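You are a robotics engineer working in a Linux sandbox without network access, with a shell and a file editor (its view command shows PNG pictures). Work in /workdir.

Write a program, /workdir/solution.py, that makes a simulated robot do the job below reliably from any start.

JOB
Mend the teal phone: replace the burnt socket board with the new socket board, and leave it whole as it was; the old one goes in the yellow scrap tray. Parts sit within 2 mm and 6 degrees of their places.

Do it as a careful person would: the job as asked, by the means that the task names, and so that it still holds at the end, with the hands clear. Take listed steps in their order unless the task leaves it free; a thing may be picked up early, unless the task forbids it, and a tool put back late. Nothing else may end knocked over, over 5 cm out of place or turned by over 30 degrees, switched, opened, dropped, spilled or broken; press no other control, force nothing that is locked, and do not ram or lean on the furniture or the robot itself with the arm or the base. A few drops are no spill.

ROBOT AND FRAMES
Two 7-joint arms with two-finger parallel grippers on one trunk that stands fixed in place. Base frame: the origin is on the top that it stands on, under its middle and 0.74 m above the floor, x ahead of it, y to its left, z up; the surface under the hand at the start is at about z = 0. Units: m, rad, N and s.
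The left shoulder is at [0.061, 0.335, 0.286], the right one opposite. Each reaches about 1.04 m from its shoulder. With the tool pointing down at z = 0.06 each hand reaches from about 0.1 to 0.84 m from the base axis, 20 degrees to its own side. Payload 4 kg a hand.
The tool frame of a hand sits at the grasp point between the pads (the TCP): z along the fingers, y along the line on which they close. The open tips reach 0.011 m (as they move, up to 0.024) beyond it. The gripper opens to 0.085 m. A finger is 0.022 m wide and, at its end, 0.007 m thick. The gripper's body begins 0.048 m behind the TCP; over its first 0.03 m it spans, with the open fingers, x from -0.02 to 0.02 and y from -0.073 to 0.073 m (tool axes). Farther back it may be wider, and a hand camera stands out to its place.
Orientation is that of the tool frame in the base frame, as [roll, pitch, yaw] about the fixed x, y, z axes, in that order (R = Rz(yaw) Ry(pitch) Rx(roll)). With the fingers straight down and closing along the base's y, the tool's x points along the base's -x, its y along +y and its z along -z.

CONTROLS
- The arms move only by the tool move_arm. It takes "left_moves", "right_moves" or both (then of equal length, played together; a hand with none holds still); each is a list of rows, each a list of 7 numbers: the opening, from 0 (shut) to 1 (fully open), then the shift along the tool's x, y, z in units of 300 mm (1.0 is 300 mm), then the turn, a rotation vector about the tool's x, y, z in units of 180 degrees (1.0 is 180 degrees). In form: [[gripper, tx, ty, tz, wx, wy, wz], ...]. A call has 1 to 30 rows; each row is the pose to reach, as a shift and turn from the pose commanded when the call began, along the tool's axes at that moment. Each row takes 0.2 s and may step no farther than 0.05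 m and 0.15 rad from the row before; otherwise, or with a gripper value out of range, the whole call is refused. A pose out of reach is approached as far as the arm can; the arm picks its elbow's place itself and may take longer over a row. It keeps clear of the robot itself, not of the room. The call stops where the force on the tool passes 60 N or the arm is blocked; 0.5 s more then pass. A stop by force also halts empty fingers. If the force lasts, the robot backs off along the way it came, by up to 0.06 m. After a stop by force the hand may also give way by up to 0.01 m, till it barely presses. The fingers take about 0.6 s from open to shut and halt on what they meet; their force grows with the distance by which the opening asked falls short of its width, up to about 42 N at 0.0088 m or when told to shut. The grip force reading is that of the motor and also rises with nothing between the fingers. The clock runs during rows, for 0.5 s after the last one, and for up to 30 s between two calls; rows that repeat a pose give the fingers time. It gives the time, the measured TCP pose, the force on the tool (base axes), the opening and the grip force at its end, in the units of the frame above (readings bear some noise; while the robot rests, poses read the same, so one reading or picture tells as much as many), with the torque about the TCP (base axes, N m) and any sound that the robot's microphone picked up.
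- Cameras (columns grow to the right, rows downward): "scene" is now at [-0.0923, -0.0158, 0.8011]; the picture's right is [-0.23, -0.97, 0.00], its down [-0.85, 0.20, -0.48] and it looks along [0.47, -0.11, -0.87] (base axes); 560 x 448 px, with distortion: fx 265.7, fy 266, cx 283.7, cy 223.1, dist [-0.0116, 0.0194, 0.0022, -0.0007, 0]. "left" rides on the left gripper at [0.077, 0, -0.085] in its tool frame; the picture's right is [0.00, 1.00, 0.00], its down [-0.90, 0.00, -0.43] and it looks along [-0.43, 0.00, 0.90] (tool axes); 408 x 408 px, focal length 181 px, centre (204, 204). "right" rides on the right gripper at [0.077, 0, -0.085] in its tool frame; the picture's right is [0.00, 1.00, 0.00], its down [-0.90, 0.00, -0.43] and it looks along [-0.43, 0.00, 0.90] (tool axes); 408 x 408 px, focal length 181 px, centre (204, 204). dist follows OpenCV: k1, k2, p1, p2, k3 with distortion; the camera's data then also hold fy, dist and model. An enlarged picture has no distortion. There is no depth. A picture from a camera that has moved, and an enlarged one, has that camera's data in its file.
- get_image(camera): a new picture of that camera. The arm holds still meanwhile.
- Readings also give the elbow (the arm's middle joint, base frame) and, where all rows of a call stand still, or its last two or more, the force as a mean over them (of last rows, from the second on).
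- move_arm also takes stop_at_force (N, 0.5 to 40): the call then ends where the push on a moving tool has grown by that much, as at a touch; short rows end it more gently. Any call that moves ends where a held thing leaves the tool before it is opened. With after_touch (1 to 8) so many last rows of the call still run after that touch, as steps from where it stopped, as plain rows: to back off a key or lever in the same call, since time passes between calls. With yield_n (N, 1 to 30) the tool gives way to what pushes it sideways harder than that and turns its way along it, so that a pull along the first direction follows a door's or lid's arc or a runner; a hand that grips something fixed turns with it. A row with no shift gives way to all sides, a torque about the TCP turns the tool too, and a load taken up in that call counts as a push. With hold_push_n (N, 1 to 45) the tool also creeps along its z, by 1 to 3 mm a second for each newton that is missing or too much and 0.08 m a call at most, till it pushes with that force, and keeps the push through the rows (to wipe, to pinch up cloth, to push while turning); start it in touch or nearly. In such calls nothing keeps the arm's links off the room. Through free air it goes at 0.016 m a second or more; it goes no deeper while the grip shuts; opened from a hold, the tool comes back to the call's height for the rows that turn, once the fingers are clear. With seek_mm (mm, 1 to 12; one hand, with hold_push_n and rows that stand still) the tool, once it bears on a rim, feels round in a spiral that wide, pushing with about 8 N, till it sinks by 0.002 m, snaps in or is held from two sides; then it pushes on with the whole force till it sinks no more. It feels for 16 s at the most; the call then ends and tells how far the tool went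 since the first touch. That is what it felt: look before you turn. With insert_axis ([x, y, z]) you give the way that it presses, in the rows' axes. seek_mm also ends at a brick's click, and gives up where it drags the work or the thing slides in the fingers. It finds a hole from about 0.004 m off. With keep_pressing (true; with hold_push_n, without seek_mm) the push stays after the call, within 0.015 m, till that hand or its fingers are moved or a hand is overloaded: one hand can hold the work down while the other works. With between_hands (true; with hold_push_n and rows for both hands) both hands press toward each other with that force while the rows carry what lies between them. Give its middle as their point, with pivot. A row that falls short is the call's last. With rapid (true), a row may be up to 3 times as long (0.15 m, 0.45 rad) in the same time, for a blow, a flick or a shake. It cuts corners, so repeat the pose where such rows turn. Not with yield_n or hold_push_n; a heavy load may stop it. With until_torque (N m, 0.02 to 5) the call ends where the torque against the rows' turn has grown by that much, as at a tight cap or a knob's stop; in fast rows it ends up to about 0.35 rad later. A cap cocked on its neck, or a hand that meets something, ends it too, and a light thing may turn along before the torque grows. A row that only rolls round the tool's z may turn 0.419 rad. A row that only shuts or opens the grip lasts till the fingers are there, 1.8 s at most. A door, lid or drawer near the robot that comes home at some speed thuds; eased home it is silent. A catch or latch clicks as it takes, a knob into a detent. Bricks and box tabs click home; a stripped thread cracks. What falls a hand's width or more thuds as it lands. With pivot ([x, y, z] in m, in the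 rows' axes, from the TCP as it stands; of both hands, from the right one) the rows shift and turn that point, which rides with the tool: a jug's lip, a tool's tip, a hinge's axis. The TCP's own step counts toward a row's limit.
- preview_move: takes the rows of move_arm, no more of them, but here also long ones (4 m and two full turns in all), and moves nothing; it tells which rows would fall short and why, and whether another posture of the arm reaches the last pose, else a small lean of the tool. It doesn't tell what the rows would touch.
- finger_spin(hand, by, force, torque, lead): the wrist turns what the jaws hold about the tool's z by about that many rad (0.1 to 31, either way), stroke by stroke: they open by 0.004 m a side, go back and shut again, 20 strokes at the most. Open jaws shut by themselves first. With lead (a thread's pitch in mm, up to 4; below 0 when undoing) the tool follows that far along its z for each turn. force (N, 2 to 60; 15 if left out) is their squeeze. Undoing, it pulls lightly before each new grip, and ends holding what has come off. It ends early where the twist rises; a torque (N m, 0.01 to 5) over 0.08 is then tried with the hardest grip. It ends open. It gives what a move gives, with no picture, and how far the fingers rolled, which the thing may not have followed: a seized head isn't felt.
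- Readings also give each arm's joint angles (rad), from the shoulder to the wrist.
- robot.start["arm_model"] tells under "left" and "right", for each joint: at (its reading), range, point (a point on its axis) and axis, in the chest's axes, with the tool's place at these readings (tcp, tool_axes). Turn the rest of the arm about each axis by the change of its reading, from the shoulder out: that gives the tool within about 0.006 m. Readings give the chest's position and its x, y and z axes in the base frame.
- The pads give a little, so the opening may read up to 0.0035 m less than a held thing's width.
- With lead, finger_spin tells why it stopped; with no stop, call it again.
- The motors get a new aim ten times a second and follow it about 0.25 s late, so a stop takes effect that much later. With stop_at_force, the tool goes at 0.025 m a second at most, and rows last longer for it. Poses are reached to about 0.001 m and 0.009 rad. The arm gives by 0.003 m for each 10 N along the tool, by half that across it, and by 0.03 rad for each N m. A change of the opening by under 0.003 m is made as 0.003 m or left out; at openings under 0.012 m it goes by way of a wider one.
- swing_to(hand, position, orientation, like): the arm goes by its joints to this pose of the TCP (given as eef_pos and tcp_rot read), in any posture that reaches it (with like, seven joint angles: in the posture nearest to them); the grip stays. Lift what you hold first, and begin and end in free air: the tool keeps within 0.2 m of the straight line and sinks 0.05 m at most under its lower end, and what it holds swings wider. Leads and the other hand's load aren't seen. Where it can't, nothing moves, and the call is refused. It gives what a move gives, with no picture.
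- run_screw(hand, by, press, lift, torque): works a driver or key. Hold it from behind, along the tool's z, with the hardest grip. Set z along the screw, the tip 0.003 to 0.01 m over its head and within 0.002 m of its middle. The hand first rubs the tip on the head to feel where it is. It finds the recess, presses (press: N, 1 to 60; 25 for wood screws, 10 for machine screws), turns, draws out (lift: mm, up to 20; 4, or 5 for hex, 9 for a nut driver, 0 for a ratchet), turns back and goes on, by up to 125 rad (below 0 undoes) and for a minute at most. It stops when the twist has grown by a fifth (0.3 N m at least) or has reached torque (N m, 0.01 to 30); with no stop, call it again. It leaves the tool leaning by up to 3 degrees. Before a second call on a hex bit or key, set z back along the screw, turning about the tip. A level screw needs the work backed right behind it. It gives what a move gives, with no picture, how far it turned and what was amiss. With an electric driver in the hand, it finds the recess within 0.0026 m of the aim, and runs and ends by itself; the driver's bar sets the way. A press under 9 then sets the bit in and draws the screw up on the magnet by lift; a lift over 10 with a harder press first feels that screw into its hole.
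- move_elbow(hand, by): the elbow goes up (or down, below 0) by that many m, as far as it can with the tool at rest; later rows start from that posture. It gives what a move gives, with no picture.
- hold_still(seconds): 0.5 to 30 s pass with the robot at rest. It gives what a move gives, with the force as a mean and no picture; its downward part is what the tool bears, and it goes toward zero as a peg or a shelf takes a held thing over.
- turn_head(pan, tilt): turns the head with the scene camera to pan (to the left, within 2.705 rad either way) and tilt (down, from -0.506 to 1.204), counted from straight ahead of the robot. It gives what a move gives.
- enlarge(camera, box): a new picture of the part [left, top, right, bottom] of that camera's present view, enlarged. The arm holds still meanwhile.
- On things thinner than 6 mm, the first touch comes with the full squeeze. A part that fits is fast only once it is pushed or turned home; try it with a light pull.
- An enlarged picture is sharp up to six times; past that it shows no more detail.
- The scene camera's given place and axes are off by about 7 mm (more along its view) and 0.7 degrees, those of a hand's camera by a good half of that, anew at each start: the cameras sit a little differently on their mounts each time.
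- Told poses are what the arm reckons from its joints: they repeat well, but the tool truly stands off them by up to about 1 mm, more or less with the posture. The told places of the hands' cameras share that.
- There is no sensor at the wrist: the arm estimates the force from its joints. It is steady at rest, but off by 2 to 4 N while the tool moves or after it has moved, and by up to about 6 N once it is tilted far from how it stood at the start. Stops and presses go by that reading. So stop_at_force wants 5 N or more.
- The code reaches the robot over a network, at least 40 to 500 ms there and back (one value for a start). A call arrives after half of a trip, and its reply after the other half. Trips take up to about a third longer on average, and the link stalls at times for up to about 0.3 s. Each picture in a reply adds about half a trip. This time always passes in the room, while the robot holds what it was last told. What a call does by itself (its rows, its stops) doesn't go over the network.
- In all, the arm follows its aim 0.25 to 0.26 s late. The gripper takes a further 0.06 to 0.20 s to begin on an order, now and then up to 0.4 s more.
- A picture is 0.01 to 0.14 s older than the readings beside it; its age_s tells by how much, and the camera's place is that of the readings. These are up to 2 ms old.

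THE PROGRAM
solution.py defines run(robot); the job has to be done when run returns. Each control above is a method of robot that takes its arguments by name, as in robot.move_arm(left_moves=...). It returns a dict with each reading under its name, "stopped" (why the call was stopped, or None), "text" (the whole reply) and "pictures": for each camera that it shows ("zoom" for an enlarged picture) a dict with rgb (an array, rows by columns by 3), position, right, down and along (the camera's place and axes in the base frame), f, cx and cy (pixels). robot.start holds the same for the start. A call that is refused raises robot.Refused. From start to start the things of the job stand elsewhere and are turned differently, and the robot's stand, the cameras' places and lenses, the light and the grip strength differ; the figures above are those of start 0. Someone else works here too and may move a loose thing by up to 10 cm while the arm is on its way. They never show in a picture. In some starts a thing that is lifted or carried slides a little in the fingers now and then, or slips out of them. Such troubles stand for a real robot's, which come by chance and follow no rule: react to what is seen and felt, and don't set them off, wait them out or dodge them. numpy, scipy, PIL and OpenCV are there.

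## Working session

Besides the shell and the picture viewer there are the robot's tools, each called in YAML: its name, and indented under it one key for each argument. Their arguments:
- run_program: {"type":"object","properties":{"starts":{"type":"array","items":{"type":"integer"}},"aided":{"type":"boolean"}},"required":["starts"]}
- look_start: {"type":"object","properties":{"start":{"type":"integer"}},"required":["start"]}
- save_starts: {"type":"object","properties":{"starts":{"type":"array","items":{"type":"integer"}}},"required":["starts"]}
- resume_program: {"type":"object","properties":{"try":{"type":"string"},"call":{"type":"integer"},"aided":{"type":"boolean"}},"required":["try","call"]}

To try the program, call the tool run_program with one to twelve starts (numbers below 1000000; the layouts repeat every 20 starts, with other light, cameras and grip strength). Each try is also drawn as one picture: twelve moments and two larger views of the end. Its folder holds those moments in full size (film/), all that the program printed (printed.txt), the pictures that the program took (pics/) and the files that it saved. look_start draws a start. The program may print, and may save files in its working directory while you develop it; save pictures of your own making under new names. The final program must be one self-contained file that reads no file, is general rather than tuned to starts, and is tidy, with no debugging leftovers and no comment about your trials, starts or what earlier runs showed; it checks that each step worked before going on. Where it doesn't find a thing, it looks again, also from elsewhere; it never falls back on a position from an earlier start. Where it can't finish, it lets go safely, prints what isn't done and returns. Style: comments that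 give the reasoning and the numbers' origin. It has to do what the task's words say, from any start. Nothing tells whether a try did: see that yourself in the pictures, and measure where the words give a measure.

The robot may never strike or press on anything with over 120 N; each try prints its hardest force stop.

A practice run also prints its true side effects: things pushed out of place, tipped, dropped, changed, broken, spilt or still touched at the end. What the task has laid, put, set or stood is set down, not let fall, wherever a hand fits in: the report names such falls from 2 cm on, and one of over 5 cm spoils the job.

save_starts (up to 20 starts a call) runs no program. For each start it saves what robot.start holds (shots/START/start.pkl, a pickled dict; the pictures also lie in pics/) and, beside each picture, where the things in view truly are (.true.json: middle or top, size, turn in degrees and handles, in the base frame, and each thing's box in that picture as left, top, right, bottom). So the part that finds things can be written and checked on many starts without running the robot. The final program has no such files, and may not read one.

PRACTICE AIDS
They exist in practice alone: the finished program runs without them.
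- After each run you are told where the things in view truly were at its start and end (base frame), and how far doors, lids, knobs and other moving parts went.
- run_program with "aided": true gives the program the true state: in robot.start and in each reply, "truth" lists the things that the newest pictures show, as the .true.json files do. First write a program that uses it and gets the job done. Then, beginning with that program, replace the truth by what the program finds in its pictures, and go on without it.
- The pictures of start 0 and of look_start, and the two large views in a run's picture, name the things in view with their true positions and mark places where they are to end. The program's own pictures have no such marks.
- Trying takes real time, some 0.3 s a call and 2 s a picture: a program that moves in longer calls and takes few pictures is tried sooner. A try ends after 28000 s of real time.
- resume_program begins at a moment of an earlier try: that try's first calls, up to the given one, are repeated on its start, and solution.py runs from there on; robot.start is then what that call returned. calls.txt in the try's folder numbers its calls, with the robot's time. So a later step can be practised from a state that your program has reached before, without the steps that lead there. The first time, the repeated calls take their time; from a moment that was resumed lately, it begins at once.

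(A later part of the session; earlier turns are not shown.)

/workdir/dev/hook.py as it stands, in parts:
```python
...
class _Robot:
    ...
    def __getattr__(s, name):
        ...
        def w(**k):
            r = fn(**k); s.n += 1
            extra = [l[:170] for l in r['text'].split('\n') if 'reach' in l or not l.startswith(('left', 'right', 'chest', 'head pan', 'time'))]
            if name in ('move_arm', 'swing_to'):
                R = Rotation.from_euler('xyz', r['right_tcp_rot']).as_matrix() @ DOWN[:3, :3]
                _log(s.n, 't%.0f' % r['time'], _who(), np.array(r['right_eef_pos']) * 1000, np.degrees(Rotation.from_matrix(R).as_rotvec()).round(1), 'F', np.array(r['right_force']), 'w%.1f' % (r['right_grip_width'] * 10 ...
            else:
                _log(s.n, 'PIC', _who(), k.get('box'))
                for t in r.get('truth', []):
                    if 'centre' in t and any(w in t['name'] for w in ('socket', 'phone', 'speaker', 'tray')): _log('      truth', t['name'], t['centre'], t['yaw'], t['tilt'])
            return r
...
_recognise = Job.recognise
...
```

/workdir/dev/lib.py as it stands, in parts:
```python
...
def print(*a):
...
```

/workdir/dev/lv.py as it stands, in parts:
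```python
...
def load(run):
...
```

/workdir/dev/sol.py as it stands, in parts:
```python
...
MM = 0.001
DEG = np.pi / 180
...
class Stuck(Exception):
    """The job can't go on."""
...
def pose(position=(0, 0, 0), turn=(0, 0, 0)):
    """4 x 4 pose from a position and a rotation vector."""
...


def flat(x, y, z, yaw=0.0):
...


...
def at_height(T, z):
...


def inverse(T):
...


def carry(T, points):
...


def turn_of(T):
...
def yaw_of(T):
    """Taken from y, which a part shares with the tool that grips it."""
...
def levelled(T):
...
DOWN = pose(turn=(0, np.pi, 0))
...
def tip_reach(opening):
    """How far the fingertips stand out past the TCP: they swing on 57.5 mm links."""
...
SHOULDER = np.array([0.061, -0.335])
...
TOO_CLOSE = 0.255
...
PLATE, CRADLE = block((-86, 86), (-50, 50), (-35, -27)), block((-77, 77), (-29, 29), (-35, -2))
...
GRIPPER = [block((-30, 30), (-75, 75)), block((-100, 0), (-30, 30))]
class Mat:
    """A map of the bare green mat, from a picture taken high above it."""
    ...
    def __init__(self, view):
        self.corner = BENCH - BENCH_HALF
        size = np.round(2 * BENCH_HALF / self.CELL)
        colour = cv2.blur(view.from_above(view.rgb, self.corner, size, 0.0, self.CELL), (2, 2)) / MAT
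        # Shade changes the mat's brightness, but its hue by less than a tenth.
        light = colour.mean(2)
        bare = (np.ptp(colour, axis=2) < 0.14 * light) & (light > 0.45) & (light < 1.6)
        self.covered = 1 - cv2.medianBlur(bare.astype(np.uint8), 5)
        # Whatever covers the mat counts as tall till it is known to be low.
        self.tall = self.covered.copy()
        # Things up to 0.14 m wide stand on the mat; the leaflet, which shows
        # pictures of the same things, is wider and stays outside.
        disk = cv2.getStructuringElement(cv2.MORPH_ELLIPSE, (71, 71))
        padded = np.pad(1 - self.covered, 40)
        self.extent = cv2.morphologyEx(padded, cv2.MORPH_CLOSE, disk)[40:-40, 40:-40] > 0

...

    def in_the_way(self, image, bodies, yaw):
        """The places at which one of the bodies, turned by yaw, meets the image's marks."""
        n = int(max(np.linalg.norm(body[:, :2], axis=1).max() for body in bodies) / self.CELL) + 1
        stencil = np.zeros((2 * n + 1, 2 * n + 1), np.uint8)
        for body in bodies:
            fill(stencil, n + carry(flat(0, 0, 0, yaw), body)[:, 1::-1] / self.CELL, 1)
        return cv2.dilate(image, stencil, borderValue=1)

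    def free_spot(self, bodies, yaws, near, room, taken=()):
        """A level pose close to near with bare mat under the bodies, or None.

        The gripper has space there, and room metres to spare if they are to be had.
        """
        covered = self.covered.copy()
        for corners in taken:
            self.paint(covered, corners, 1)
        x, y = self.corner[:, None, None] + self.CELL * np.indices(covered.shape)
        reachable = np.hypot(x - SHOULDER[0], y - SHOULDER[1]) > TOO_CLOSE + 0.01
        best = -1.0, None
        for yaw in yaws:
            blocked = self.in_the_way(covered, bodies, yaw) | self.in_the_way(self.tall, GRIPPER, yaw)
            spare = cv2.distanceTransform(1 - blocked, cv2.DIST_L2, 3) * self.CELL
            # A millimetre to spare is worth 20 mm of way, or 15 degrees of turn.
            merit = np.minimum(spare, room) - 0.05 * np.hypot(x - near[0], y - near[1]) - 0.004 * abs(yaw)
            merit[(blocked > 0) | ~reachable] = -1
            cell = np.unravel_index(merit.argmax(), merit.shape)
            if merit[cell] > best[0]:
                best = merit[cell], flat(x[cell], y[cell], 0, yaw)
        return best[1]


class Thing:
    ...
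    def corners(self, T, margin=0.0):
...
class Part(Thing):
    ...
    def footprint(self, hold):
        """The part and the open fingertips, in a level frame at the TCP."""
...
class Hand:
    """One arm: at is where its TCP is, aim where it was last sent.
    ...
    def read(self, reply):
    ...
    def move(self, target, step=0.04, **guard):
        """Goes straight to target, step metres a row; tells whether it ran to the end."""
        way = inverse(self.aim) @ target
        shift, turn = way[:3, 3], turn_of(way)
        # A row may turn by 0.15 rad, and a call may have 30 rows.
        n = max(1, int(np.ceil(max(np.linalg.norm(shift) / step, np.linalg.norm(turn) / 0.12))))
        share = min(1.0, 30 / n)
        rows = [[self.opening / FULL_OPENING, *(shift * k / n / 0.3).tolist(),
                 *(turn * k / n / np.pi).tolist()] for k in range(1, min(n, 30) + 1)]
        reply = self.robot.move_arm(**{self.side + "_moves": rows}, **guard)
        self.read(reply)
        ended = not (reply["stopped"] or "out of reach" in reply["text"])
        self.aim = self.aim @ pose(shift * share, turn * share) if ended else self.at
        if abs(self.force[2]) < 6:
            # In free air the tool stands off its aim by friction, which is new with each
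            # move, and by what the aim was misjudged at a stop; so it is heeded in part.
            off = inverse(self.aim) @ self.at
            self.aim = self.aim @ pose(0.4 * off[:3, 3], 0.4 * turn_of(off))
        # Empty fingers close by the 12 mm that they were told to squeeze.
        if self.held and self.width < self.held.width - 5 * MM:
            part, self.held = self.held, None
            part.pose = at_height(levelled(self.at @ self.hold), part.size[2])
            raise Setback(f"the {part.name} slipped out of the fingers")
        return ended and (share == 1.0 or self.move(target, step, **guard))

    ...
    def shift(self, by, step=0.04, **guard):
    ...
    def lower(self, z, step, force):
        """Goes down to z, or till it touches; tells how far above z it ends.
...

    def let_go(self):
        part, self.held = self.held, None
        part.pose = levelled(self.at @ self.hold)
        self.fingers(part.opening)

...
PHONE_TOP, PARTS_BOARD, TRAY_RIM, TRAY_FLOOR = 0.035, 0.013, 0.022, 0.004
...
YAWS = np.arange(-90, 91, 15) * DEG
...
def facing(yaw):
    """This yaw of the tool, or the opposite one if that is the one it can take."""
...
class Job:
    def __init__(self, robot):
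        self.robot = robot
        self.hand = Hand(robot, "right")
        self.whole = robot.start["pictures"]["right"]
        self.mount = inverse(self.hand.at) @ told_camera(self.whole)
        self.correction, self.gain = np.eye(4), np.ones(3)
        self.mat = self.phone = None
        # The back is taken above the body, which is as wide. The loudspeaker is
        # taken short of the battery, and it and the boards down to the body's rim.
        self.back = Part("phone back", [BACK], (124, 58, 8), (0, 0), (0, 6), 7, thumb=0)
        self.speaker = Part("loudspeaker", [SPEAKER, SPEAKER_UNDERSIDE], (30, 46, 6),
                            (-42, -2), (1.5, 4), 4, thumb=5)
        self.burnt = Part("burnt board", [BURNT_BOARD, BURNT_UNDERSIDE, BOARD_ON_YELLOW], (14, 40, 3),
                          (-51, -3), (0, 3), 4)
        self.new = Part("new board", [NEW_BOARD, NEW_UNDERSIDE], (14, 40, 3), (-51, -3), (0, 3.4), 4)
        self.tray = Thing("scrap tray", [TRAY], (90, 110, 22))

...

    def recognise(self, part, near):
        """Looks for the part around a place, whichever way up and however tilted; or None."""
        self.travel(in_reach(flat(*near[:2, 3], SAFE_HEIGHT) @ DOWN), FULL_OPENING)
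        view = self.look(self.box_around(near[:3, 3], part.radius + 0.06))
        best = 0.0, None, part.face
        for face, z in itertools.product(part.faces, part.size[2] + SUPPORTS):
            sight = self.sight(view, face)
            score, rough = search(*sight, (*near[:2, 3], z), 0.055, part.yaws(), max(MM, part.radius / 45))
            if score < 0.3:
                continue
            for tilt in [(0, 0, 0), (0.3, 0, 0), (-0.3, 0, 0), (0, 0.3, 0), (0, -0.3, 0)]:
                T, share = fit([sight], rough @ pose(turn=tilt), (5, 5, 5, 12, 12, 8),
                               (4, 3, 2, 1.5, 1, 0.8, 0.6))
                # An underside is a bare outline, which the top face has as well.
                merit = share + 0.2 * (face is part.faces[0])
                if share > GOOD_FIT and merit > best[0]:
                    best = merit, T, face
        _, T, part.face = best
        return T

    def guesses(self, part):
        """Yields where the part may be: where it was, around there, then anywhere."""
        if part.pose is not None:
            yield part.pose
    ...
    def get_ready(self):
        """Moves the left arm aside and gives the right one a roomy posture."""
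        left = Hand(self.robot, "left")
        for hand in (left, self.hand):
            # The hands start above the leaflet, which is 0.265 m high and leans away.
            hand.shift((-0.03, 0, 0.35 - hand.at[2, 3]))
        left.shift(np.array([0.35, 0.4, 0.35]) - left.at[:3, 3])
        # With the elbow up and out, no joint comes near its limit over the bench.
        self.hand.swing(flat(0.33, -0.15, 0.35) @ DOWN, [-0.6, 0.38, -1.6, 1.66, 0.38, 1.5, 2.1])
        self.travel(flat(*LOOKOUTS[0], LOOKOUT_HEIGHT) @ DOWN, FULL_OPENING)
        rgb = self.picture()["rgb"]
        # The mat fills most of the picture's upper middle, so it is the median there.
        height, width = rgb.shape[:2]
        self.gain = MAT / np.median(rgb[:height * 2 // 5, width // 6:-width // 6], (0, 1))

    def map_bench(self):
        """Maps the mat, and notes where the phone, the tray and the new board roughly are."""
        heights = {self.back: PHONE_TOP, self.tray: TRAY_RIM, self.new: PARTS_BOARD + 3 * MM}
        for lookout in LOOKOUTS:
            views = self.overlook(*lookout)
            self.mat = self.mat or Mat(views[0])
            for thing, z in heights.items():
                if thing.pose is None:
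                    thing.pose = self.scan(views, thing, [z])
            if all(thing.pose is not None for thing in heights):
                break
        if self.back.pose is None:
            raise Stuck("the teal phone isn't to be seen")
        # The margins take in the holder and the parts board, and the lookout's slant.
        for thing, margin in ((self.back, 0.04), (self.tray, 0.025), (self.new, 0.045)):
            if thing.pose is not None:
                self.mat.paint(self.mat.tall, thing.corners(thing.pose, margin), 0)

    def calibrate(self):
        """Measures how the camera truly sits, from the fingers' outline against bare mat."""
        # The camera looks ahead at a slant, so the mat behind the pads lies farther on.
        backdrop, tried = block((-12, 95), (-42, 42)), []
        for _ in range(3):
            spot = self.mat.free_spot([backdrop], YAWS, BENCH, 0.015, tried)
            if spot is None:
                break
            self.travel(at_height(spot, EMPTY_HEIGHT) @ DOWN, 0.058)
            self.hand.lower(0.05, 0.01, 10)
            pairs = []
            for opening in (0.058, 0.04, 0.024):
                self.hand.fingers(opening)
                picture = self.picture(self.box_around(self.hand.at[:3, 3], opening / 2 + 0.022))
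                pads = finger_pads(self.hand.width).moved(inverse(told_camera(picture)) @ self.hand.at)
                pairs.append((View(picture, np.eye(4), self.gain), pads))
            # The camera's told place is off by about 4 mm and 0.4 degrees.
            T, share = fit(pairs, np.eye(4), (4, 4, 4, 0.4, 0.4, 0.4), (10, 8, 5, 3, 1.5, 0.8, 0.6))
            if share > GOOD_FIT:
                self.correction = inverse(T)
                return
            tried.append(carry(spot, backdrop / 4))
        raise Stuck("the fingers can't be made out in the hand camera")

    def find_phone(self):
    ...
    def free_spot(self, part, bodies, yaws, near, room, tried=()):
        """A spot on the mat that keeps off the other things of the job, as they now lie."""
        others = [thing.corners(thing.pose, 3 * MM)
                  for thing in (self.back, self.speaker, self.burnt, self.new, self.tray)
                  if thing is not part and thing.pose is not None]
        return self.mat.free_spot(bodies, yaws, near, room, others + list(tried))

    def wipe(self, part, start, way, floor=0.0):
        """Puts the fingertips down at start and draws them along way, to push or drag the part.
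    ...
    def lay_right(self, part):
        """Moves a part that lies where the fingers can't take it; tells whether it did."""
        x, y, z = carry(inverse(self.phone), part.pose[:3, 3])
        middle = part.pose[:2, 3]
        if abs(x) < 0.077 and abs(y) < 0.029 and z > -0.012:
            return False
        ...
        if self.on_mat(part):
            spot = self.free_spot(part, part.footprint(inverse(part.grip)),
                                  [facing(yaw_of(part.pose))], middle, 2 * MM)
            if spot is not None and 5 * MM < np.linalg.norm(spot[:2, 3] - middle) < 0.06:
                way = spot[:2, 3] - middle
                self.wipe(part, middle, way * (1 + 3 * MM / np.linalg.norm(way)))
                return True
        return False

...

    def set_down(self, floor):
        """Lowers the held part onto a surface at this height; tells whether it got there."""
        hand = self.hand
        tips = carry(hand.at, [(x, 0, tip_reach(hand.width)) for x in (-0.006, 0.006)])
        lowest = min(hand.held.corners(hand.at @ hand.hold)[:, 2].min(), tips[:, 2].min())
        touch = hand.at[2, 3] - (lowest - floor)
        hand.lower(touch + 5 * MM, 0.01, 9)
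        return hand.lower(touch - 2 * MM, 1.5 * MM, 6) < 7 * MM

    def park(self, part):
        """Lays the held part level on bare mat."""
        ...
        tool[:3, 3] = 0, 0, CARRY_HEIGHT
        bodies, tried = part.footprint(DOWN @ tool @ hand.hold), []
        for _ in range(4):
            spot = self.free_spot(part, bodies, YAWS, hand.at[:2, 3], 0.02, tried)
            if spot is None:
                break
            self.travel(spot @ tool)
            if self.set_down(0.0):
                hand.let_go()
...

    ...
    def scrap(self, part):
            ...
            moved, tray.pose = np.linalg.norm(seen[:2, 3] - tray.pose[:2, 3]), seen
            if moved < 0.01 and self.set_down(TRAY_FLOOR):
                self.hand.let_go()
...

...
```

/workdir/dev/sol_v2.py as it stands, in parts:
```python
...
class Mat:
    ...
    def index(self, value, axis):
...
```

View /tmp/a.png

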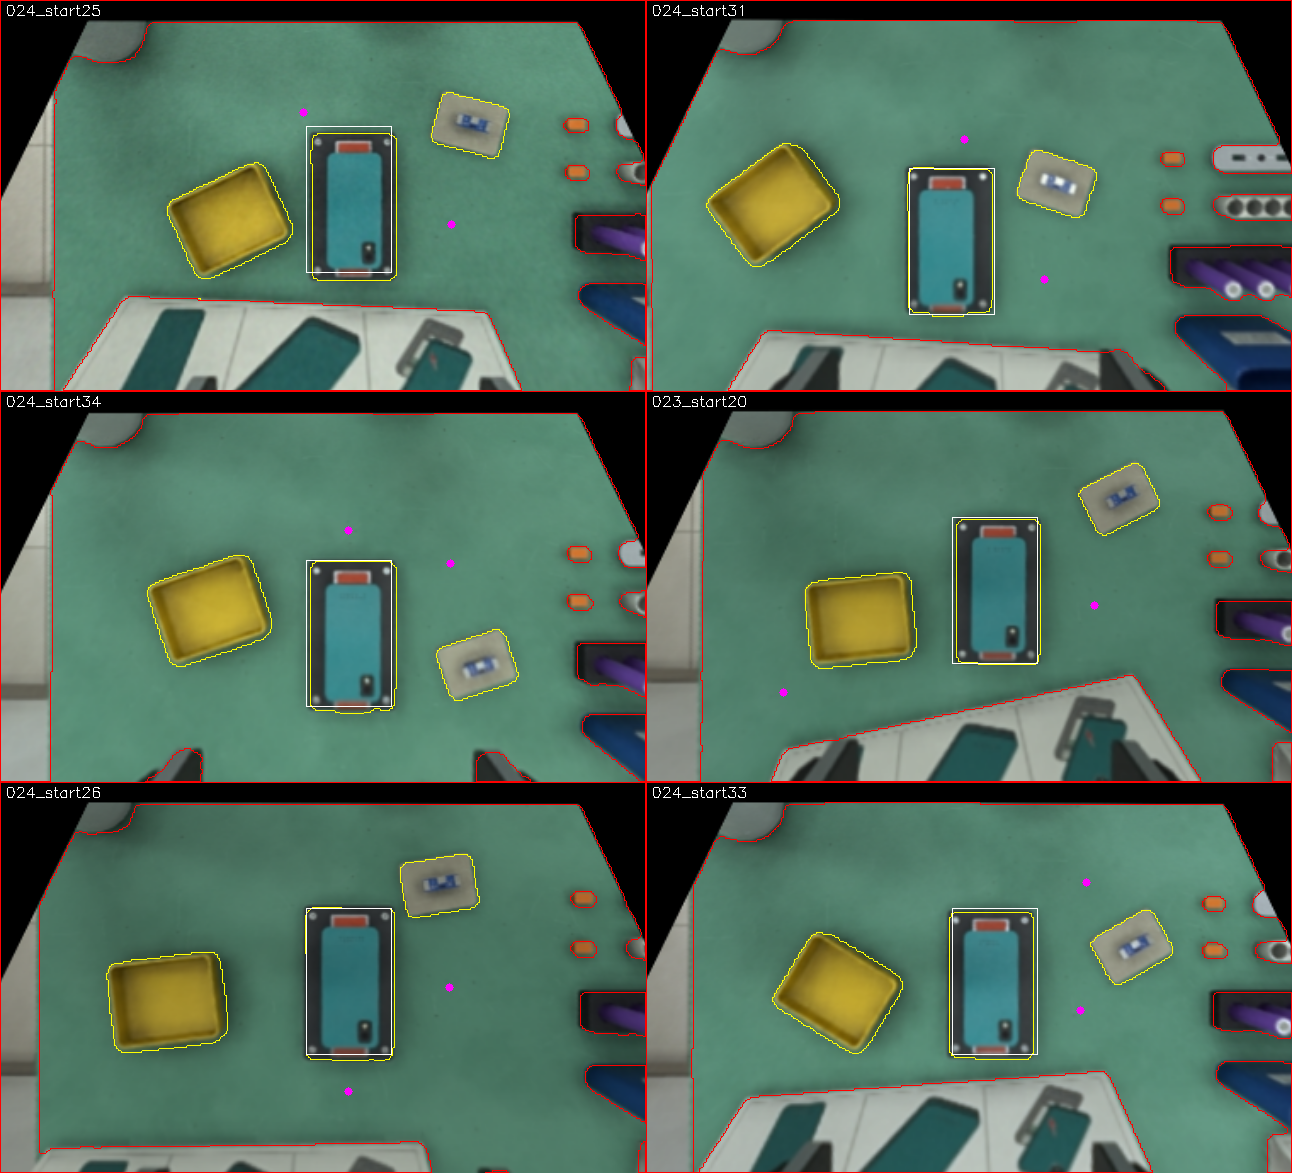

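```bash
cd /workdir && cp dev/sol.py dev/sol_v3.py && python3 - <<'E'
s=open('dev/sol.py').read()
def rep(a,b,n=1):
    global s
    assert s.count(a)==n,(s.count(a),a)
    s=s.replace(a,b)
# ---- mat
rep("""        # Whatever covers the mat counts as tall till it is known to be low.
        self.tall = self.covered.copy()
""","""        # Whatever is seen to cover the mat counts as tall till it is known to be low.
        seen = cv2.erode(np.uint8(light > 0), np.ones((7, 7), np.uint8))
        self.tall = self.covered & seen
""")
rep('''    def in_the_way(self, image, bodies, yaw):
        """The places at which one of the bodies, turned by yaw, meets the image's marks."""''','''    def in_the_way(self, image, beyond, bodies, yaw):
        """The places at which one of the bodies, turned by yaw, meets the image's marks.

        beyond tells whether all outside the image counts as marked.
        """''')
rep("cv2.dilate(image, stencil, borderValue=1)","cv2.dilate(image, stencil, borderValue=int(beyond))")
rep("""        reachable = np.hypot(x - SHOULDER[0], y - SHOULDER[1]) > TOO_CLOSE + 0.01
""","""        reachable = np.hypot(x - SHOULDER[0], abs(y) - abs(SHOULDER[1])) > TOO_CLOSE + 0.01
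""")
rep("""            blocked = self.in_the_way(covered, bodies, yaw) | self.in_the_way(self.tall, GRIPPER, yaw)
""","""            blocked = (self.in_the_way(covered, True, bodies, yaw)
                       | self.in_the_way(self.tall, False, GRIPPER, yaw))
""")
rep("""        The gripper has space there, and room metres to spare if they are to be had.""",
"""        Either gripper can work there, with room metres to spare if they are to be had.""")
rep("""        self.mat = self.phone = None
""","""        self.overview = self.mat = self.phone = None
""")
rep("""            self.mat = self.mat or Mat(views[0])
""","""            self.overview = self.overview or views[0]
""")
rep("""            raise Stuck("the teal phone isn't to be seen")
""","""            raise Stuck("the teal phone isn't to be seen")
        self.draw_map()

    def draw_map(self):
        self.mat = Mat(self.overview)
""")
rep("""                self.correction = inverse(T)
                return
""","""                self.correction = inverse(T)
                self.overview.camera = self.overview.camera @ self.correction
                self.draw_map()
                return
""")
rep("""        return self.mat.free_spot(bodies, yaws, near, room, others + list(tried))""",
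"""        return self.mat.free_spot(bodies, yaws, near, room, [carry(self.phone, PLATE), *others, *tried])""")
# ---- drag
rep("""            spot = self.free_spot(part, part.footprint(inverse(part.grip)),
                                  [facing(yaw_of(part.pose))], middle, 2 * MM)
            if spot is not None and 5 * MM < np.linalg.norm(spot[:2, 3] - middle) < 0.06:
                way = spot[:2, 3] - middle
                self.wipe(part, middle, way * (1 + 3 * MM / np.linalg.norm(way)))
                return True
""","""            # It is dragged only if the fingers don't fit around it, but then with room to spare.
            tight, roomy = (self.free_spot(part, part.footprint(inverse(part.grip)),
                                           [facing(yaw_of(part.pose))], middle, room)
                            for room in (2 * MM, 10 * MM))
            if tight is not None and np.linalg.norm(tight[:2, 3] - middle) > 2.5 * MM:
                way = roomy[:2, 3] - middle
                self.wipe(part, middle, way * min(1, 0.05 / np.linalg.norm(way)))
                return True
""")
# ---- slip guess
rep("""        self.read(reply)
        ended = not""","""        before = self.at[:3, 3]
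        self.read(reply)
        ended = not""")
rep("""            part.pose = at_height(levelled(self.at @ self.hold), part.size[2])
""","""            # They take half a second to tell, in which the hand goes on by some 4 cm.
            back = np.clip(before - self.at[:3, 3], -0.03, 0.03)
            part.pose = at_height(levelled(pose(back) @ self.at @ self.hold), part.size[2])
""")
rep('''        """Looks for the part around a place, whichever way up and however tilted; or None."""
''','''        """Looks for the part around a place, whichever way up and however tilted; or None."""
''')
rep("""        _, T, part.face = best
        return T
""","""        _, T, part.face = best
        if T is not None and np.linalg.norm(T[:2, 3] - near[:2, 3]) > 0.035 and again:
            # At the rim of the view, its true face may have been cut off.
            return self.recognise(part, T, again=False)
        return T
""")
rep("def recognise(self, part, near):","def recognise(self, part, near, again=True):")
# ---- hands
rep("""        self.hand = Hand(robot, "right")
""","""        self.hand, self.left = Hand(robot, "right"), Hand(robot, "left")
""")
rep("""        left = Hand(self.robot, "left")
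        for hand in (left, self.hand):""","""        for hand in (self.left, self.hand):""")
rep("""        left.shift(np.array([0.35, 0.4, 0.35]) - left.at[:3, 3])
""","""        self.left.shift(np.array([0.35, 0.4, 0.35]) - self.left.at[:3, 3])
""")
a=s.index("    def set_down(self, floor):"); b=s.index("    def park(self, part):")
s=s[:a]+s[b:]
rep("""    def let_go(self):""",'''    def set_down(self, floor):
        """Lowers the held part onto a surface at this height; tells whether it got there."""
        tips = carry(self.at, [(x, 0, tip_reach(self.width)) for x in (-0.006, 0.006)])
        lowest = min(self.held.corners(self.at @ self.hold)[:, 2].min(), tips[:, 2].min())
        touch = self.at[2, 3] - (lowest - floor)
        self.lower(touch + 5 * MM, 0.01, 9)
        return self.lower(touch - 2 * MM, 1.5 * MM, 6) < 7 * MM

    def let_go(self):''')
rep("if self.set_down(0.0):","if hand.set_down(0.0):")
rep("self.set_down(TRAY_FLOOR)","self.hand.set_down(TRAY_FLOOR)")
rep("""        bodies, tried = part.footprint(DOWN @ tool @ hand.hold), []
        for _ in range(4):
            spot = self.free_spot(part, bodies, YAWS, hand.at[:2, 3], 0.02, tried)
""","""        bodies, tried = part.footprint(DOWN @ tool @ hand.hold), []
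        # A part held end for end is laid crosswise, so that it can be taken the other way round.
        yaws = YAWS if abs(yaw_of(tool @ hand.hold)) < np.pi / 2 else YAWS[[0, -1]]
        for _ in range(4):
            spot = self.free_spot(part, bodies, yaws, hand.at[:2, 3], 0.02, tried)
""")
open('dev/sol.py','w').write(s)
h=open('dev/hook.py').read()
h=h.replace("def recognise(self, part, near):\n    T = _recognise(self, part, near)","def recognise(self, part, near, **k):\n    T = _recognise(self, part, near, **k)")
h=h.replace("""                R = Rotation.from_euler('xyz', r['right_tcp_rot'])""","""                sd = 'left' if 'left_moves' in k or k.get('hand') == 'left' else 'right'
                if name == 'swing_to' or sd == 'left': extra = [sd, r[sd + '_joint angles'], r[sd + '_elbow']] + extra
                R = Rotation.from_euler('xyz', r[sd + '_tcp_rot'])""")
h=h.replace("np.array(r['right_eef_pos'])","np.array(r[sd + '_eef_pos'])").replace("np.array(r['right_force'])","np.array(r[sd + '_force'])").replace("r['right_grip_width']","r[sd + '_grip_width']").replace("r['right_gripper_force']","r[sd + '_gripper_force']")
open('dev/hook.py','w').write(h)
E
cat dev/xp.py | head -40; python3 - <<'E'
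import pickle
s=pickle.load(open('/workdir/shots/0/start.pkl','rb'))
print([k for k in s]); 
import pprint; pprint.pprint(s['arm_model'],width=200,compact=True)
E
```

```text
def _truth(robot,name):
    for k in range(2):
        r=robot._r.get_image(camera=('right','scene')[k])
        for t in r['truth']:
            if name in t['name'] and 'centre' in t: return t
def _ts(t): return (np.array(t['centre'])*1000).round(0),'yaw',t['yaw'],'tilt',t['tilt']
['stopped', 'text', 'time', 'left_eef_pos', 'left_tcp_rot', 'left_force', 'left_wrist_torque', 'left_grip_width', 'left_gripper_force', 'left_joint angles', 'left_elbow', 'right_eef_pos', 'right_tcp_rot', 'right_force', 'right_wrist_torque', 'right_grip_width', 'right_gripper_force', 'right_joint angles', 'right_elbow', 'chest position', 'chest axes', 'head pan, tilt', 'pictures', 'arm_model']
{'left': {'at': [0.11659, 0.37682, -0.52691, 1.55474, 0.1953, 1.26309, 2.46929],
          'axis': [[0.0, 0.0, -1.0], [0.1163, 0.9932, 0.0], [0.3655, -0.0428, 0.9298], [0.565, 0.8041, -0.185], [0.7455, -0.5936, -0.3032], [0.6228, 0.7824, -0.0002], [-0.0003, 0.0, -1.0]],
          'point': [[0.06, 0.33, -0.1283], [0.0606, 0.3353, 0.0], [0.1383, 0.3327, 0.1957], [0.2115, 0.3185, 0.3925], [0.3633, 0.1897, 0.3304], [0.4422, 0.1267, 0.2983], [0.442, 0.1266, 0.1309]],
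          'range': [[-3.05433, 3.05433], [-2.19911, 2.19911], [-3.05433, 3.05433], [0.03491, 2.53073], [-3.05433, 3.05433], [-2.04204, 2.04204], [-3.05433, 3.05433]],
          'slides': [False, False, False, False, False, False, False],
          'tcp': [0.442, 0.1266, -0.0112],
          'tool_axes': [[-1.0, 0.0, 0.0003], [0.0, 1.0, 0.0], [-0.0003, 0.0, -1.0]]},
 'right': {'at': [-0.75468, 0.65816, -1.49086, 1.58773, 0.65677, 1.50762, 2.37976],
           'axis': [[0.0, 0.0, 1.0], [0.6851, 0.7284, 0.0], [-0.4456, 0.4191, -0.7911], [-0.5197, 0.5984, 0.6098], [-0.7213, -0.6898, 0.0621], [-0.6911, 0.7227, 0.0005], [-0.0003, -0.001, 1.0]],
           'point': [[0.06, -0.33, -0.1283], [0.0563, -0.3339, 0.0], [0.1457, -0.4267, 0.1665], [0.2361, -0.5111, 0.3368], [0.3832, -0.3635, 0.3277], [0.4594, -0.2903, 0.3211],
                     [0.4594, -0.29, 0.1537]],
           'range': [[-3.05433, 3.05433], [-2.19911, 2.19911], [-3.05433, 3.05433], [0.03491, 2.53073], [-3.05433, 3.05433], [-2.04204, 2.04204], [-3.05433, 3.05433]],
           'slides': [False, False, False, False, False, False, False],
           'tcp': [0.4594, -0.2898, 0.0116],
           'tool_axes': [[-1.0, -0.0012, -0.0003], [-0.0012, 1.0, 0.001], [0.0003, 0.001, -1.0]]}}
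```

```bash
cd /workdir && export PYTHONPATH=dev:$PYTHONPATH; cat > dev/ik.py <<'E'
from sol import *
import pickle
from scipy.optimize import least_squares
np.set_printoptions(precision=2,suppress=True,linewidth=200)
M=pickle.load(open('shots/0/start.pkl','rb'))['arm_model']
def fk(side,q,pts=False):
    m=M[side]; T=np.eye(4); P=[]
    for a,p,q0,qi in zip(m['axis'],m['point'],m['at'],q):
        P.append(carry(T,p)+[0,0,0.286]); a=np.array(a)/np.linalg.norm(a)
        T=T@pose(p,a*(qi-q0))@pose(-np.array(p))
    E=np.eye(4); E[:3,:3]=np.array(m['tool_axes']).T; E[:3,3]=m['tcp']
    E=flat(0,0,0.286)@T@E
    return (E,np.array(P)) if pts else E
def ik(side,T,q0,w=0.02):
    lo,hi=np.array(M[side]['range']).T
    def r(q,w,q0):
        D=inverse(T)@fk(side,q); return np.r_[D[:3,3]*5,turn_of(D),w*(q-q0)]
    s=least_squares(r,np.clip(q0,lo+.16,hi-.16),bounds=(lo+.15,hi-.15),args=(w,q0))
    s=least_squares(r,s.x,bounds=(lo+.15,hi-.15),args=(1e-3,s.x))
    return s.x,np.linalg.norm(s.fun[:6]),np.minimum(s.x-lo,hi-s.x).min()
if __name__=='__main__':
    HR=np.array([-0.6, 0.38, -1.6, 1.66, 0.38, 1.5, 2.1]); HL=np.array([0.117, 0.377, -0.527, 1.555, 0.195, 1.264, 2.47])
    rng=np.random.default_rng(0)
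    for x,y,z,psi in [(0.30,0,0.17,0),(0.32,0,0.15,0),(0.3,-0.08,0.15,0),(0.3,0,0.17,30),(0.3,0,0.17,-30),(0.3,-0.1,0.17,-20)]:
        F=flat(x,y,z,psi*DEG)
        R=F@flat(0,0,0,-np.pi/2)@pose(turn=(0,np.pi/2,0))@DOWN
        L=F@pose((0,0.04,0),(-np.pi/2,0,0))@DOWN
        print(x,y,z,psi)
        for side,T,H in (('right',R,HR),('left',L,HL)):
            out=[]
            for k in range(8):
                q,e,mg=ik(side,T,H+rng.normal(0,0.6,7)*(k>0))
                if e<0.01: out.append((np.linalg.norm(q-H),q,mg))
            for d,q,mg in sorted(out,key=lambda o:o[0])[:2]: print('  ',side,q,'margin %.2f'%mg,'elbow',fk(side,q,True)[1][3],'z',T[:3,2],'x',T[:3,0])
E
python3 dev/ik.py
```

```text
0.3 0 0.17 0
0.32 0 0.15 0
   right [-0.81  1.94 -1.2   2.34  0.19 -0.03  1.89] margin 0.19 elbow [ 0.32 -0.62  0.14] z [-0.  1. -0.] x [-0.  0.  1.]
   right [-0.81  1.93 -1.2   2.34  0.38 -0.03  1.7 ] margin 0.19 elbow [ 0.33 -0.62  0.14] z [-0.  1. -0.] x [-0.  0.  1.]
   left [-0.97  1.96 -1.22  2.34  0.75  0.15  2.9 ] margin 0.15 elbow [0.27 0.66 0.13] z [ 0. -1. -0.] x [-1. -0. -0.]
   left [-0.97  1.96 -1.22  2.34  0.75  0.15  2.9 ] margin 0.15 elbow [0.27 0.66 0.13] z [ 0. -1. -0.] x [-1. -0. -0.]
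0.3 -0.08 0.15 0
   right [-1.12  1.89 -1.13  2.38  0.32  0.23  1.79] margin 0.15 elbow [ 0.23 -0.7   0.16] z [-0.  1. -0.] x [-0.  0.  1.]
   right [-1.12  1.89 -1.14  2.38  0.33  0.23  1.77] margin 0.15 elbow [ 0.23 -0.7   0.16] z [-0.  1. -0.] x [-0.  0.  1.]
   left [-0.62  1.86 -1.11  2.38  0.81 -0.29  2.85] margin 0.15 elbow [0.38 0.57 0.17] z [ 0. -1. -0.] x [-1. -0. -0.]
   left [-0.62  1.88 -1.13  2.38  0.76 -0.28  2.9 ] margin 0.15 elbow [0.38 0.57 0.16] z [ 0. -1. -0.] x [-1. -0. -0.]
0.3 0 0.17 30
   right [-0.57  1.65 -1.2   1.94 -0.15  0.73  2.05] margin 0.55 elbow [ 0.41 -0.57  0.26] z [-0.5   0.87 -0.  ] x [-0.  0.  1.]
   right [-0.55  1.6  -1.15  1.95 -0.26  0.75  2.15] margin 0.59 elbow [ 0.41 -0.56  0.28] z [-0.5   0.87 -0.  ] x [-0.  0.  1.]
0.3 0 0.17 -30
   left [-0.69  2.04 -1.63  1.89  0.57  0.97  2.9 ] margin 0.15 elbow [0.34 0.58 0.1 ] z [-0.5  -0.87 -0.  ] x [-0.87  0.5  -0.  ]
   left [-0.69  2.04 -1.63  1.89  0.57  0.97  2.9 ] margin 0.15 elbow [0.34 0.58 0.1 ] z [-0.5  -0.87 -0.  ] x [-0.87  0.5  -0.  ]
0.3 -0.1 0.17 -20
   left [-0.53  1.96 -1.49  2.03  0.6   0.44  2.9 ] margin 0.15 elbow [0.39 0.54 0.13] z [-0.34 -0.94 -0.  ] x [-0.94  0.34 -0.  ]
   left [-0.53  1.96 -1.49  2.03  0.6   0.44  2.9 ] margin 0.15 elbow [0.39 0.54 0.13] z [-0.34 -0.94 -0.  ] x [-0.94  0.34 -0.  ]
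```

```bash
cd /workdir && export PYTHONPATH=dev:$PYTHONPATH; cat > dev/ik2.py <<'E'
from ik import *
HR=np.array([-0.6, 0.38, -1.6, 1.66, 0.38, 1.5, 2.1]); HL=np.array([0.117, 0.377, -0.527, 1.555, 0.195, 1.264, 2.47])
rng=np.random.default_rng(0)
for x,y,z,psi in [(0.28,-0.2,0.14,0),(0.28,-0.25,0.14,0),(0.25,-0.25,0.14,0),(0.28,-0.2,0.14,15),(0.28,-0.25,0.14,15),(0.25,-0.25,0.14,15)]:
    F=flat(x,y,z,psi*DEG)
    print(x,y,z,psi)
    for roll in (0,90,-90):
      R=F@flat(0,0,0,-np.pi/2)@pose(turn=(0,np.pi/2,0))@DOWN@pose(turn=(0,0,roll*DEG))
      L=F@pose((0,0.04,0))@flat(0,0,0,np.pi/2)@pose(turn=(0,np.pi/2,0))@DOWN@pose(turn=(0,0,roll*DEG))
      for side,T,H in (('right',R,HR),('left',L,HL)):
        out=[]
        for k in range(5):
            q,e,mg=ik(side,T,H+rng.normal(0,0.6,7)*(k>0))
            if e<0.01: out.append((np.linalg.norm(q-H),q,mg))
        for d,q,mg in sorted(out,key=lambda o:o[0])[:1]: print('  ',side,roll,q,'margin %.2f'%mg,'elbow',fk(side,q,True)[1][3],'x',T[:3,0])
E
python3 dev/ik2.py
```

```text
0.28 -0.2 0.14 0
   right 0 [-1.42  1.64 -0.94  2.27 -0.04  0.72  2.23] margin 0.26 elbow [ 0.11 -0.75  0.26] x [-0.  0.  1.]
   left 0 [-0.23  2.05 -1.31  2.26  0.32 -0.5   1.81] margin 0.15 elbow [0.42 0.43 0.1 ] x [-0. -0.  1.]
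   right 90 [-1.09  1.33 -0.49  2.28 -0.67  0.95  1.44] margin 0.25 elbow [ 0.24 -0.69  0.39] x [1. 0. 0.]
   left 90 [-0.13  1.78 -1.08  2.26  0.76 -0.7   2.79] margin 0.26 elbow [0.47 0.39 0.2 ] x [-1.  0.  0.]
   left -90 [ 0.27  1.33 -0.51  2.27 -2.15  1.34  2.17] margin 0.26 elbow [0.45 0.23 0.39] x [ 1. -0.  0.]
0.28 -0.25 0.14 0
   right 0 [-1.49  1.56 -0.91  2.17 -0.07  0.92  2.27] margin 0.36 elbow [ 0.08 -0.75  0.3 ] x [-0.  0.  1.]
   left 0 [-0.08  2.05 -1.38  2.16  0.31 -0.54  1.8 ] margin 0.15 elbow [0.43 0.37 0.1 ] x [-0. -0.  1.]
   right 90 [-1.17  1.27 -0.45  2.18 -0.55  1.11  1.34] margin 0.35 elbow [ 0.21 -0.7   0.41] x [1. 0. 0.]
   left 90 [ 0.02  1.74 -1.1   2.16  0.73 -0.75  2.73] margin 0.33 elbow [0.48 0.33 0.22] x [-1.  0.  0.]
   left -90 [ 0.35  1.33 -0.58  2.17 -2.26  1.28  2.14] margin 0.36 elbow [0.45 0.2  0.39] x [ 1. -0.  0.]
0.25 -0.25 0.14 0
   right 0 [-1.55  1.55 -0.87  2.23 -0.04  0.92  2.3 ] margin 0.30 elbow [ 0.06 -0.75  0.3 ] x [-0.  0.  1.]
   left 0 [-0.02  2.05 -1.34  2.22  0.36 -0.66  1.76] margin 0.15 elbow [0.44 0.35 0.1 ] x [-0. -0.  1.]
   right 90 [-1.21  1.27 -0.41  2.24 -0.5   1.09  1.39] margin 0.29 elbow [ 0.19 -0.71  0.41] x [1. 0. 0.]
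   left 90 [ 0.08  1.74 -1.07  2.22  0.69 -0.88  2.77] margin 0.28 elbow [0.48 0.3  0.22] x [-1.  0.  0.]
   left -90 [ 0.41  1.35 -0.59  2.23 -2.32  1.35  2.22] margin 0.30 elbow [0.44 0.17 0.38] x [ 1. -0.  0.]
0.28 -0.2 0.14 15
   right 0 [-1.21  1.57 -0.96  2.09 -0.07  0.97  2.21] margin 0.44 elbow [ 0.2  -0.73  0.29] x [-0.  0.  1.]
   right 90 [-0.92  1.29 -0.53  2.1  -0.52  1.14  1.23] margin 0.43 elbow [ 0.3  -0.66  0.41] x [0.97 0.26 0.  ]
0.28 -0.25 0.14 15
   right 0 [-1.28  1.53 -0.93  2.01 -0.06  1.14  2.23] margin 0.53 elbow [ 0.17 -0.73  0.31] x [-0.  0.  1.]
   left 0 [ 0.16  2.05 -1.29  2.29  0.49 -1.17  1.7 ] margin 0.15 elbow [0.43 0.28 0.1 ] x [ 0. -0.  1.]
   right 90 [-1.    1.26 -0.5   2.01 -0.43  1.27  1.19] margin 0.52 elbow [ 0.27 -0.67  0.42] x [0.97 0.26 0.  ]
   left 90 [ 0.3   1.71 -1.    2.29  0.56 -1.41  2.82] margin 0.24 elbow [0.46 0.22 0.23] x [-0.97 -0.26  0.  ]
   left -90 [ 0.46  1.5  -0.76  2.3  -2.61  1.59  2.51] margin 0.24 elbow [0.44 0.15 0.32] x [0.97 0.26 0.  ]
0.25 -0.25 0.14 15
   right 0 [-1.33  1.52 -0.9   2.08 -0.03  1.12  2.26] margin 0.45 elbow [ 0.15 -0.74  0.31] x [-0.  0.  1.]
   left 0 [ 0.25  2.05 -1.26  2.32  0.52 -1.31  1.69] margin 0.15 elbow [0.43 0.25 0.1 ] x [ 0. -0.  1.]
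   right 90 [-1.04  1.26 -0.46  2.09 -0.4   1.24  1.24] margin 0.44 elbow [ 0.26 -0.68  0.42] x [0.97 0.26 0.  ]
   left 90 [ 0.39  1.74 -0.99  2.33  0.55 -1.53  2.86] margin 0.20 elbow [0.45 0.18 0.22] x [-0.97 -0.26  0.  ]
   left -90 [ 0.73  1.38 -0.53  2.34 -2.73  1.84  2.26] margin 0.19 elbow [0.37 0.06 0.37] x [0.97 0.26 0.  ]
```

```bash
cd /workdir && export PYTHONPATH=dev:$PYTHONPATH; cat > dev/ik2.py <<'E'
from ik import *
from multiprocessing import Pool
HR=np.array([-0.6, 0.38, -1.6, 1.66, 0.38, 1.5, 2.1]); HL=np.array([0.117, 0.377, -0.527, 1.555, 0.195, 1.264, 2.47])
def best(side,T,H):
    rng=np.random.default_rng(0); out=[]
    for k in range(4):
        q,e,mg=ik(side,T,H+rng.normal(0,0.6,7)*(k>0))
        if e<0.01: out.append((np.linalg.norm(q-H),q,mg,fk(side,q,True)[1][3]))
    return min(out,key=lambda o:o[0]) if out else None
def f(a):
    x,y,z,psi,el=a
    F=flat(x,y,z,psi*DEG)@pose(turn=(el*DEG,0,0)); res=[]
    R=lambda roll:F@flat(0,0,0,-np.pi/2)@pose(turn=(0,np.pi/2,0))@DOWN@pose(turn=(0,0,roll*DEG))
    L=lambda roll:F@pose((0,0.04,0))@flat(0,0,0,np.pi/2)@pose(turn=(0,np.pi/2,0))@DOWN@pose(turn=(0,0,roll*DEG))
    rs={r:best('right',R(r),HR) for r in (0,90)}; ls={r:best('left',L(r),HL) for r in (0,90,-90)}
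    for rr,lr in ((0,90),(0,-90),(90,0)):
        if rs[rr] and ls[lr]: res.append((min(rs[rr][2],ls[lr][2]),a,rr,lr,rs[rr],ls[lr]))
    return res
if __name__=='__main__':
    A=list(itertools.product((0.27,0.32),(-0.15,-0.25,-0.32),(0.2,0.3),(-15,0,15),(0,20,35)))
    out=sum(Pool().map(f,A),[])
    for m,a,rr,lr,r,l in sorted([o for o in out if o[5][3][2]>0.4 and o[4][3][2]>0.15],key=lambda o:-o[0])[:22]: print('%.2f'%m,a,rr,lr,'R',r[1],r[3],'L',l[1],l[3])
E
nproc; time timeout 550 python3 dev/ik2.py
```

```text
2
0.56 (0.32, -0.32, 0.2, 0, 20) 0 90 R [-1.47  1.64 -0.92  1.91 -0.29  1.34  2.33] [ 0.09 -0.75  0.26] L [ 0.25  1.05 -1.04  1.95  0.26 -0.42  2.32] [0.41 0.25 0.5 ]
0.56 (0.32, -0.32, 0.2, 0, 20) 0 -90 R [-1.47  1.64 -0.92  1.91 -0.29  1.34  2.33] [ 0.09 -0.75  0.26] L [ 0.56  0.79 -0.49  1.96 -2.38  0.67  1.52] [0.32 0.18 0.58]
0.55 (0.32, -0.32, 0.2, 0, 0) 0 -90 R [-1.5   1.38 -1.    1.98 -0.21  1.21  2.21] [ 0.08 -0.74  0.37] L [ 0.41  1.16 -0.65  1.99 -2.34  1.07  1.91] [0.42 0.18 0.46]
0.53 (0.32, -0.25, 0.3, 15, 35) 0 90 R [-1.18  1.66 -1.02  2.   -0.51  1.37  2.33] [ 0.21 -0.72  0.25] L [ 0.45  0.35 -0.73  1.95 -0.21 -0.02  2.06] [0.19 0.28 0.68]
0.52 (0.32, -0.32, 0.3, 0, 0) 0 90 R [-1.54  1.16 -1.13  2.01 -0.39  1.31  2.14] [ 0.06 -0.71  0.46] L [ 0.14  1.26 -1.25  2.01  0.49 -0.63  2.39] [0.46 0.29 0.42]
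0.52 (0.32, -0.32, 0.3, 0, 0) 0 -90 R [-1.54  1.16 -1.13  2.01 -0.39  1.31  2.14] [ 0.06 -0.71  0.46] L [ 0.41  0.88 -0.65  2.02 -2.39  0.99  1.7 ] [0.36 0.21 0.56]
0.51 (0.32, -0.25, 0.2, 0, 35) 90 0 R [-1.03  1.62 -0.49  1.98 -0.67  1.53  1.43] [ 0.27 -0.69  0.27] L [ 0.15  0.82 -1.09  1.97 -0.63 -0.11  1.46] [0.36 0.29 0.58]
0.51 (0.32, -0.32, 0.3, 0, 20) 0 90 R [-1.49  1.43 -1.03  2.02 -0.47  1.35  2.28] [ 0.08 -0.75  0.35] L [ 0.19  0.85 -1.16  1.88  0.15 -0.22  2.26] [0.37 0.28 0.57]
0.51 (0.32, -0.32, 0.3, 0, 20) 0 -90 R [-1.49  1.43 -1.03  2.02 -0.47  1.35  2.28] [ 0.08 -0.75  0.35] L [ 0.47  0.59 -0.61  1.89 -2.15  0.47  1.18] [0.27 0.23 0.64]
0.50 (0.32, -0.32, 0.3, 0, 35) 0 90 R [-1.44  1.62 -0.96  2.03 -0.53  1.4   2.39] [ 0.11 -0.75  0.27] L [ 0.38  0.61 -0.9   1.66 -0.1   0.21  2.27] [0.28 0.25 0.63]
0.50 (0.32, -0.32, 0.3, 15, 20) 0 90 R [-1.32  1.43 -1.05  1.86 -0.41  1.55  2.16] [ 0.16 -0.73  0.35] L [ 0.53  0.58 -0.78  2.01 -0.12 -0.52  2.08] [0.26 0.22 0.64]
0.48 (0.27, -0.32, 0.2, 0, 20) 90 0 R [-1.24  1.36 -0.39  2.02 -0.5   1.56  1.32] [ 0.19 -0.72  0.38] L [ 0.25  1.2  -1.26  2.05 -0.2  -0.58  1.32] [0.44 0.24 0.44]
0.48 (0.27, -0.32, 0.2, 0, 20) 0 90 R [-1.57  1.61 -0.84  2.01 -0.24  1.35  2.38] [ 0.05 -0.75  0.28] L [ 0.37  0.97 -0.97  2.05  0.2  -0.57  2.28] [0.38 0.21 0.53]
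0.47 (0.32, -0.32, 0.2, 0, 20) 90 0 R [-1.19  1.38 -0.48  1.92 -0.57  1.57  1.23] [ 0.21 -0.71  0.37] L [ 0.17  1.25 -1.3   1.95 -0.28 -0.43  1.47] [0.45 0.27 0.42]
0.47 (0.27, -0.32, 0.2, 0, 20) 0 -90 R [-1.57  1.61 -0.84  2.01 -0.24  1.35  2.38] [ 0.05 -0.75  0.28] L [ 0.66  0.75 -0.47  2.06 -2.56  0.73  1.64] [0.29 0.16 0.59]
0.47 (0.27, -0.32, 0.3, 15, 35) 0 90 R [-1.36  1.56 -0.91  2.01 -0.44  1.57  2.32] [ 0.14 -0.74  0.29] L [ 1.06  0.35 -0.22  1.84 -0.31 -0.    1.97] [0.14 0.21 0.68]
0.46 (0.32, -0.32, 0.3, 15, 35) 0 90 R [-1.28  1.6  -0.99  1.89 -0.49  1.58  2.24] [ 0.17 -0.74  0.28] L [ 0.81  0.42 -0.4   1.77 -0.23  0.03  2.  ] [0.18 0.21 0.67]
0.46 (0.32, -0.32, 0.2, -15, 20) 0 -90 R [-1.67  1.68 -0.88  2.07 -0.32  1.13  2.44] [ 0.01 -0.75  0.25] L [ 0.34  0.94 -0.69  1.72 -1.56  0.54  1.02] [0.38 0.22 0.54]
0.46 (0.27, -0.32, 0.3, 15, 20) 0 90 R [-1.4   1.39 -0.99  1.99 -0.38  1.54  2.23] [ 0.12 -0.74  0.37] L [ 0.68  0.52 -0.72  2.07 -0.23 -0.6   2.07] [0.22 0.2  0.65]
0.45 (0.32, -0.32, 0.2, 15, 20) 0 90 R [-1.29  1.63 -0.95  1.75 -0.24  1.55  2.22] [ 0.17 -0.74  0.27] L [ 0.57  0.84 -0.75  2.08 -0.04 -0.81  2.16] [0.33 0.17 0.57]
0.45 (0.27, -0.25, 0.2, 0, 35) 90 0 R [-1.08  1.63 -0.39  2.08 -0.59  1.5   1.53] [ 0.25 -0.7   0.26] L [ 0.21  0.79 -1.12  2.07 -0.56 -0.25  1.32] [0.35 0.28 0.59]
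0.45 (0.27, -0.32, 0.2, 0, 0) 0 -90 R [-1.6   1.35 -0.95  2.08 -0.17  1.22  2.27] [ 0.04 -0.74  0.38] L [ 0.49  1.16 -0.65  2.09 -2.46  1.18  2.03] [0.4  0.15 0.46]
real	2m36.139s
user	5m4.522s
sys	0m0.147s
```

```bash
cd /workdir && export PYTHONPATH=dev:$PYTHONPATH; python3 - <<'E'
from ik2 import *
for x,y,z,psi,el in [(0.32,-0.28,0.33,-85,110),(0.32,-0.25,0.33,-80,115),(0.33,-0.25,0.33,-80,110)]:
    R=flat(x,y,z,psi*DEG)@pose(turn=(0,el*DEG,0))@DOWN
    print(x,y,z,psi,el,best('right',R,HR)[1:])
    for d in (0.04,0.12):
        L=R@pose((0,0,d),np.array([1,-1,0])*np.pi/np.sqrt(2))
        print('    L',d,L[:3,3],best('left',L,HL)[1:])
print(best('left',flat(0.33,0.15,0.35)@DOWN,HL)[1:])
print(best('left',flat(0.35,0.4,0.35)@DOWN,HL)[1:])
for p in [(0.15,-0.05,0.03,0),(0.15,0.05,0.03,0),(0.3,0.1,0.03,0),(0.3,0.1,0.03,1.57),(0.3,0.1,0.03,-1.57)]: print(p,best('left',flat(*p)@DOWN,HL)[1:])
E
```

```text
0.32 -0.28 0.33 -85 110 (array([-1.4 ,  1.38, -1.1 ,  2.07, -0.54,  1.29,  2.26]), np.float64(0.45596649096889585), array([ 0.12, -0.74,  0.37]))
    L 0.04 [ 0.32 -0.24  0.34] (array([ 0.1 ,  0.69, -1.18,  2.  ,  0.09, -0.27,  2.16]), np.float64(0.533279853377131), array([0.32, 0.31, 0.62]))
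    L 0.12 [ 0.31 -0.17  0.37] (array([-0.24,  0.65, -1.45,  2.13,  0.08, -0.19,  2.19]), np.float64(0.40409204770068063), array([0.3 , 0.4 , 0.62]))
0.32 -0.25 0.33 -80 115 (array([-1.28,  1.47, -1.09,  2.08, -0.56,  1.27,  2.29]), np.float64(0.4499123784550565), array([ 0.17, -0.73,  0.33]))
    L 0.04 [ 0.31 -0.21  0.35] (array([ 0.09,  0.51, -1.13,  2.04, -0.01, -0.21,  2.09]), np.float64(0.4917599019541914), array([0.26, 0.32, 0.66]))
    L 0.12 [ 0.3  -0.14  0.38] (array([-0.37,  0.47, -1.54,  2.14, -0.05, -0.1 ,  2.14]), np.float64(0.38730275147860027), array([0.23, 0.41, 0.66]))
0.33 -0.25 0.33 -80 110 (array([-1.28,  1.41, -1.13,  2.05, -0.54,  1.26,  2.23]), np.float64(0.48428664531059873), array([ 0.17, -0.73,  0.36]))
    L 0.04 [ 0.32 -0.21  0.34] (array([ 0.06,  0.59, -1.15,  2.09,  0.08, -0.36,  2.09]), np.float64(0.43672814323418185), array([0.29, 0.32, 0.64]))
    L 0.12 [ 0.31 -0.14  0.37] (array([-0.34,  0.57, -1.49,  2.22,  0.06, -0.27,  2.13]), np.float64(0.3081066025885444), array([0.26, 0.41, 0.64]))
(array([ 0.08,  0.05, -0.53,  1.67,  0.03,  1.42,  2.53]), np.float64(0.5273036320212494), array([0.08, 0.33, 0.71]))
(array([-1.49,  0.5 , -1.85,  1.72,  0.48,  1.56,  2.75]), np.float64(0.30536895541068354), array([0.06, 0.53, 0.66]))
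(0.15, -0.05, 0.03, 0) (array([ 1.21,  0.66, -0.18,  2.04,  0.25,  0.47,  1.57]), np.float64(0.49250493992294375), array([0.16, 0.09, 0.62]))
(0.15, 0.05, 0.03, 0) (array([ 1.21,  0.55, -0.05,  2.35,  0.12,  0.24,  1.77]), np.float64(0.1794602374899985), array([0.14, 0.13, 0.64]))
(0.3, 0.1, 0.03, 0) (array([ 0.62,  0.6 , -0.19,  2.23,  0.32,  0.34,  2.06]), np.float64(0.3043610983141285), array([0.26, 0.2 , 0.63]))
(0.3, 0.1, 0.03, 1.57) (array([ 0.92,  0.59,  0.21,  2.24, -0.35,  0.35,  1.16]), np.float64(0.29271101933024246), array([0.21, 0.15, 0.64]))
(0.3, 0.1, 0.03, -1.57) (array([ 0.18,  0.78, -0.83,  2.21,  1.06,  0.63,  2.9 ]), np.float64(0.15000000007624914), array([0.35, 0.28, 0.59]))
```

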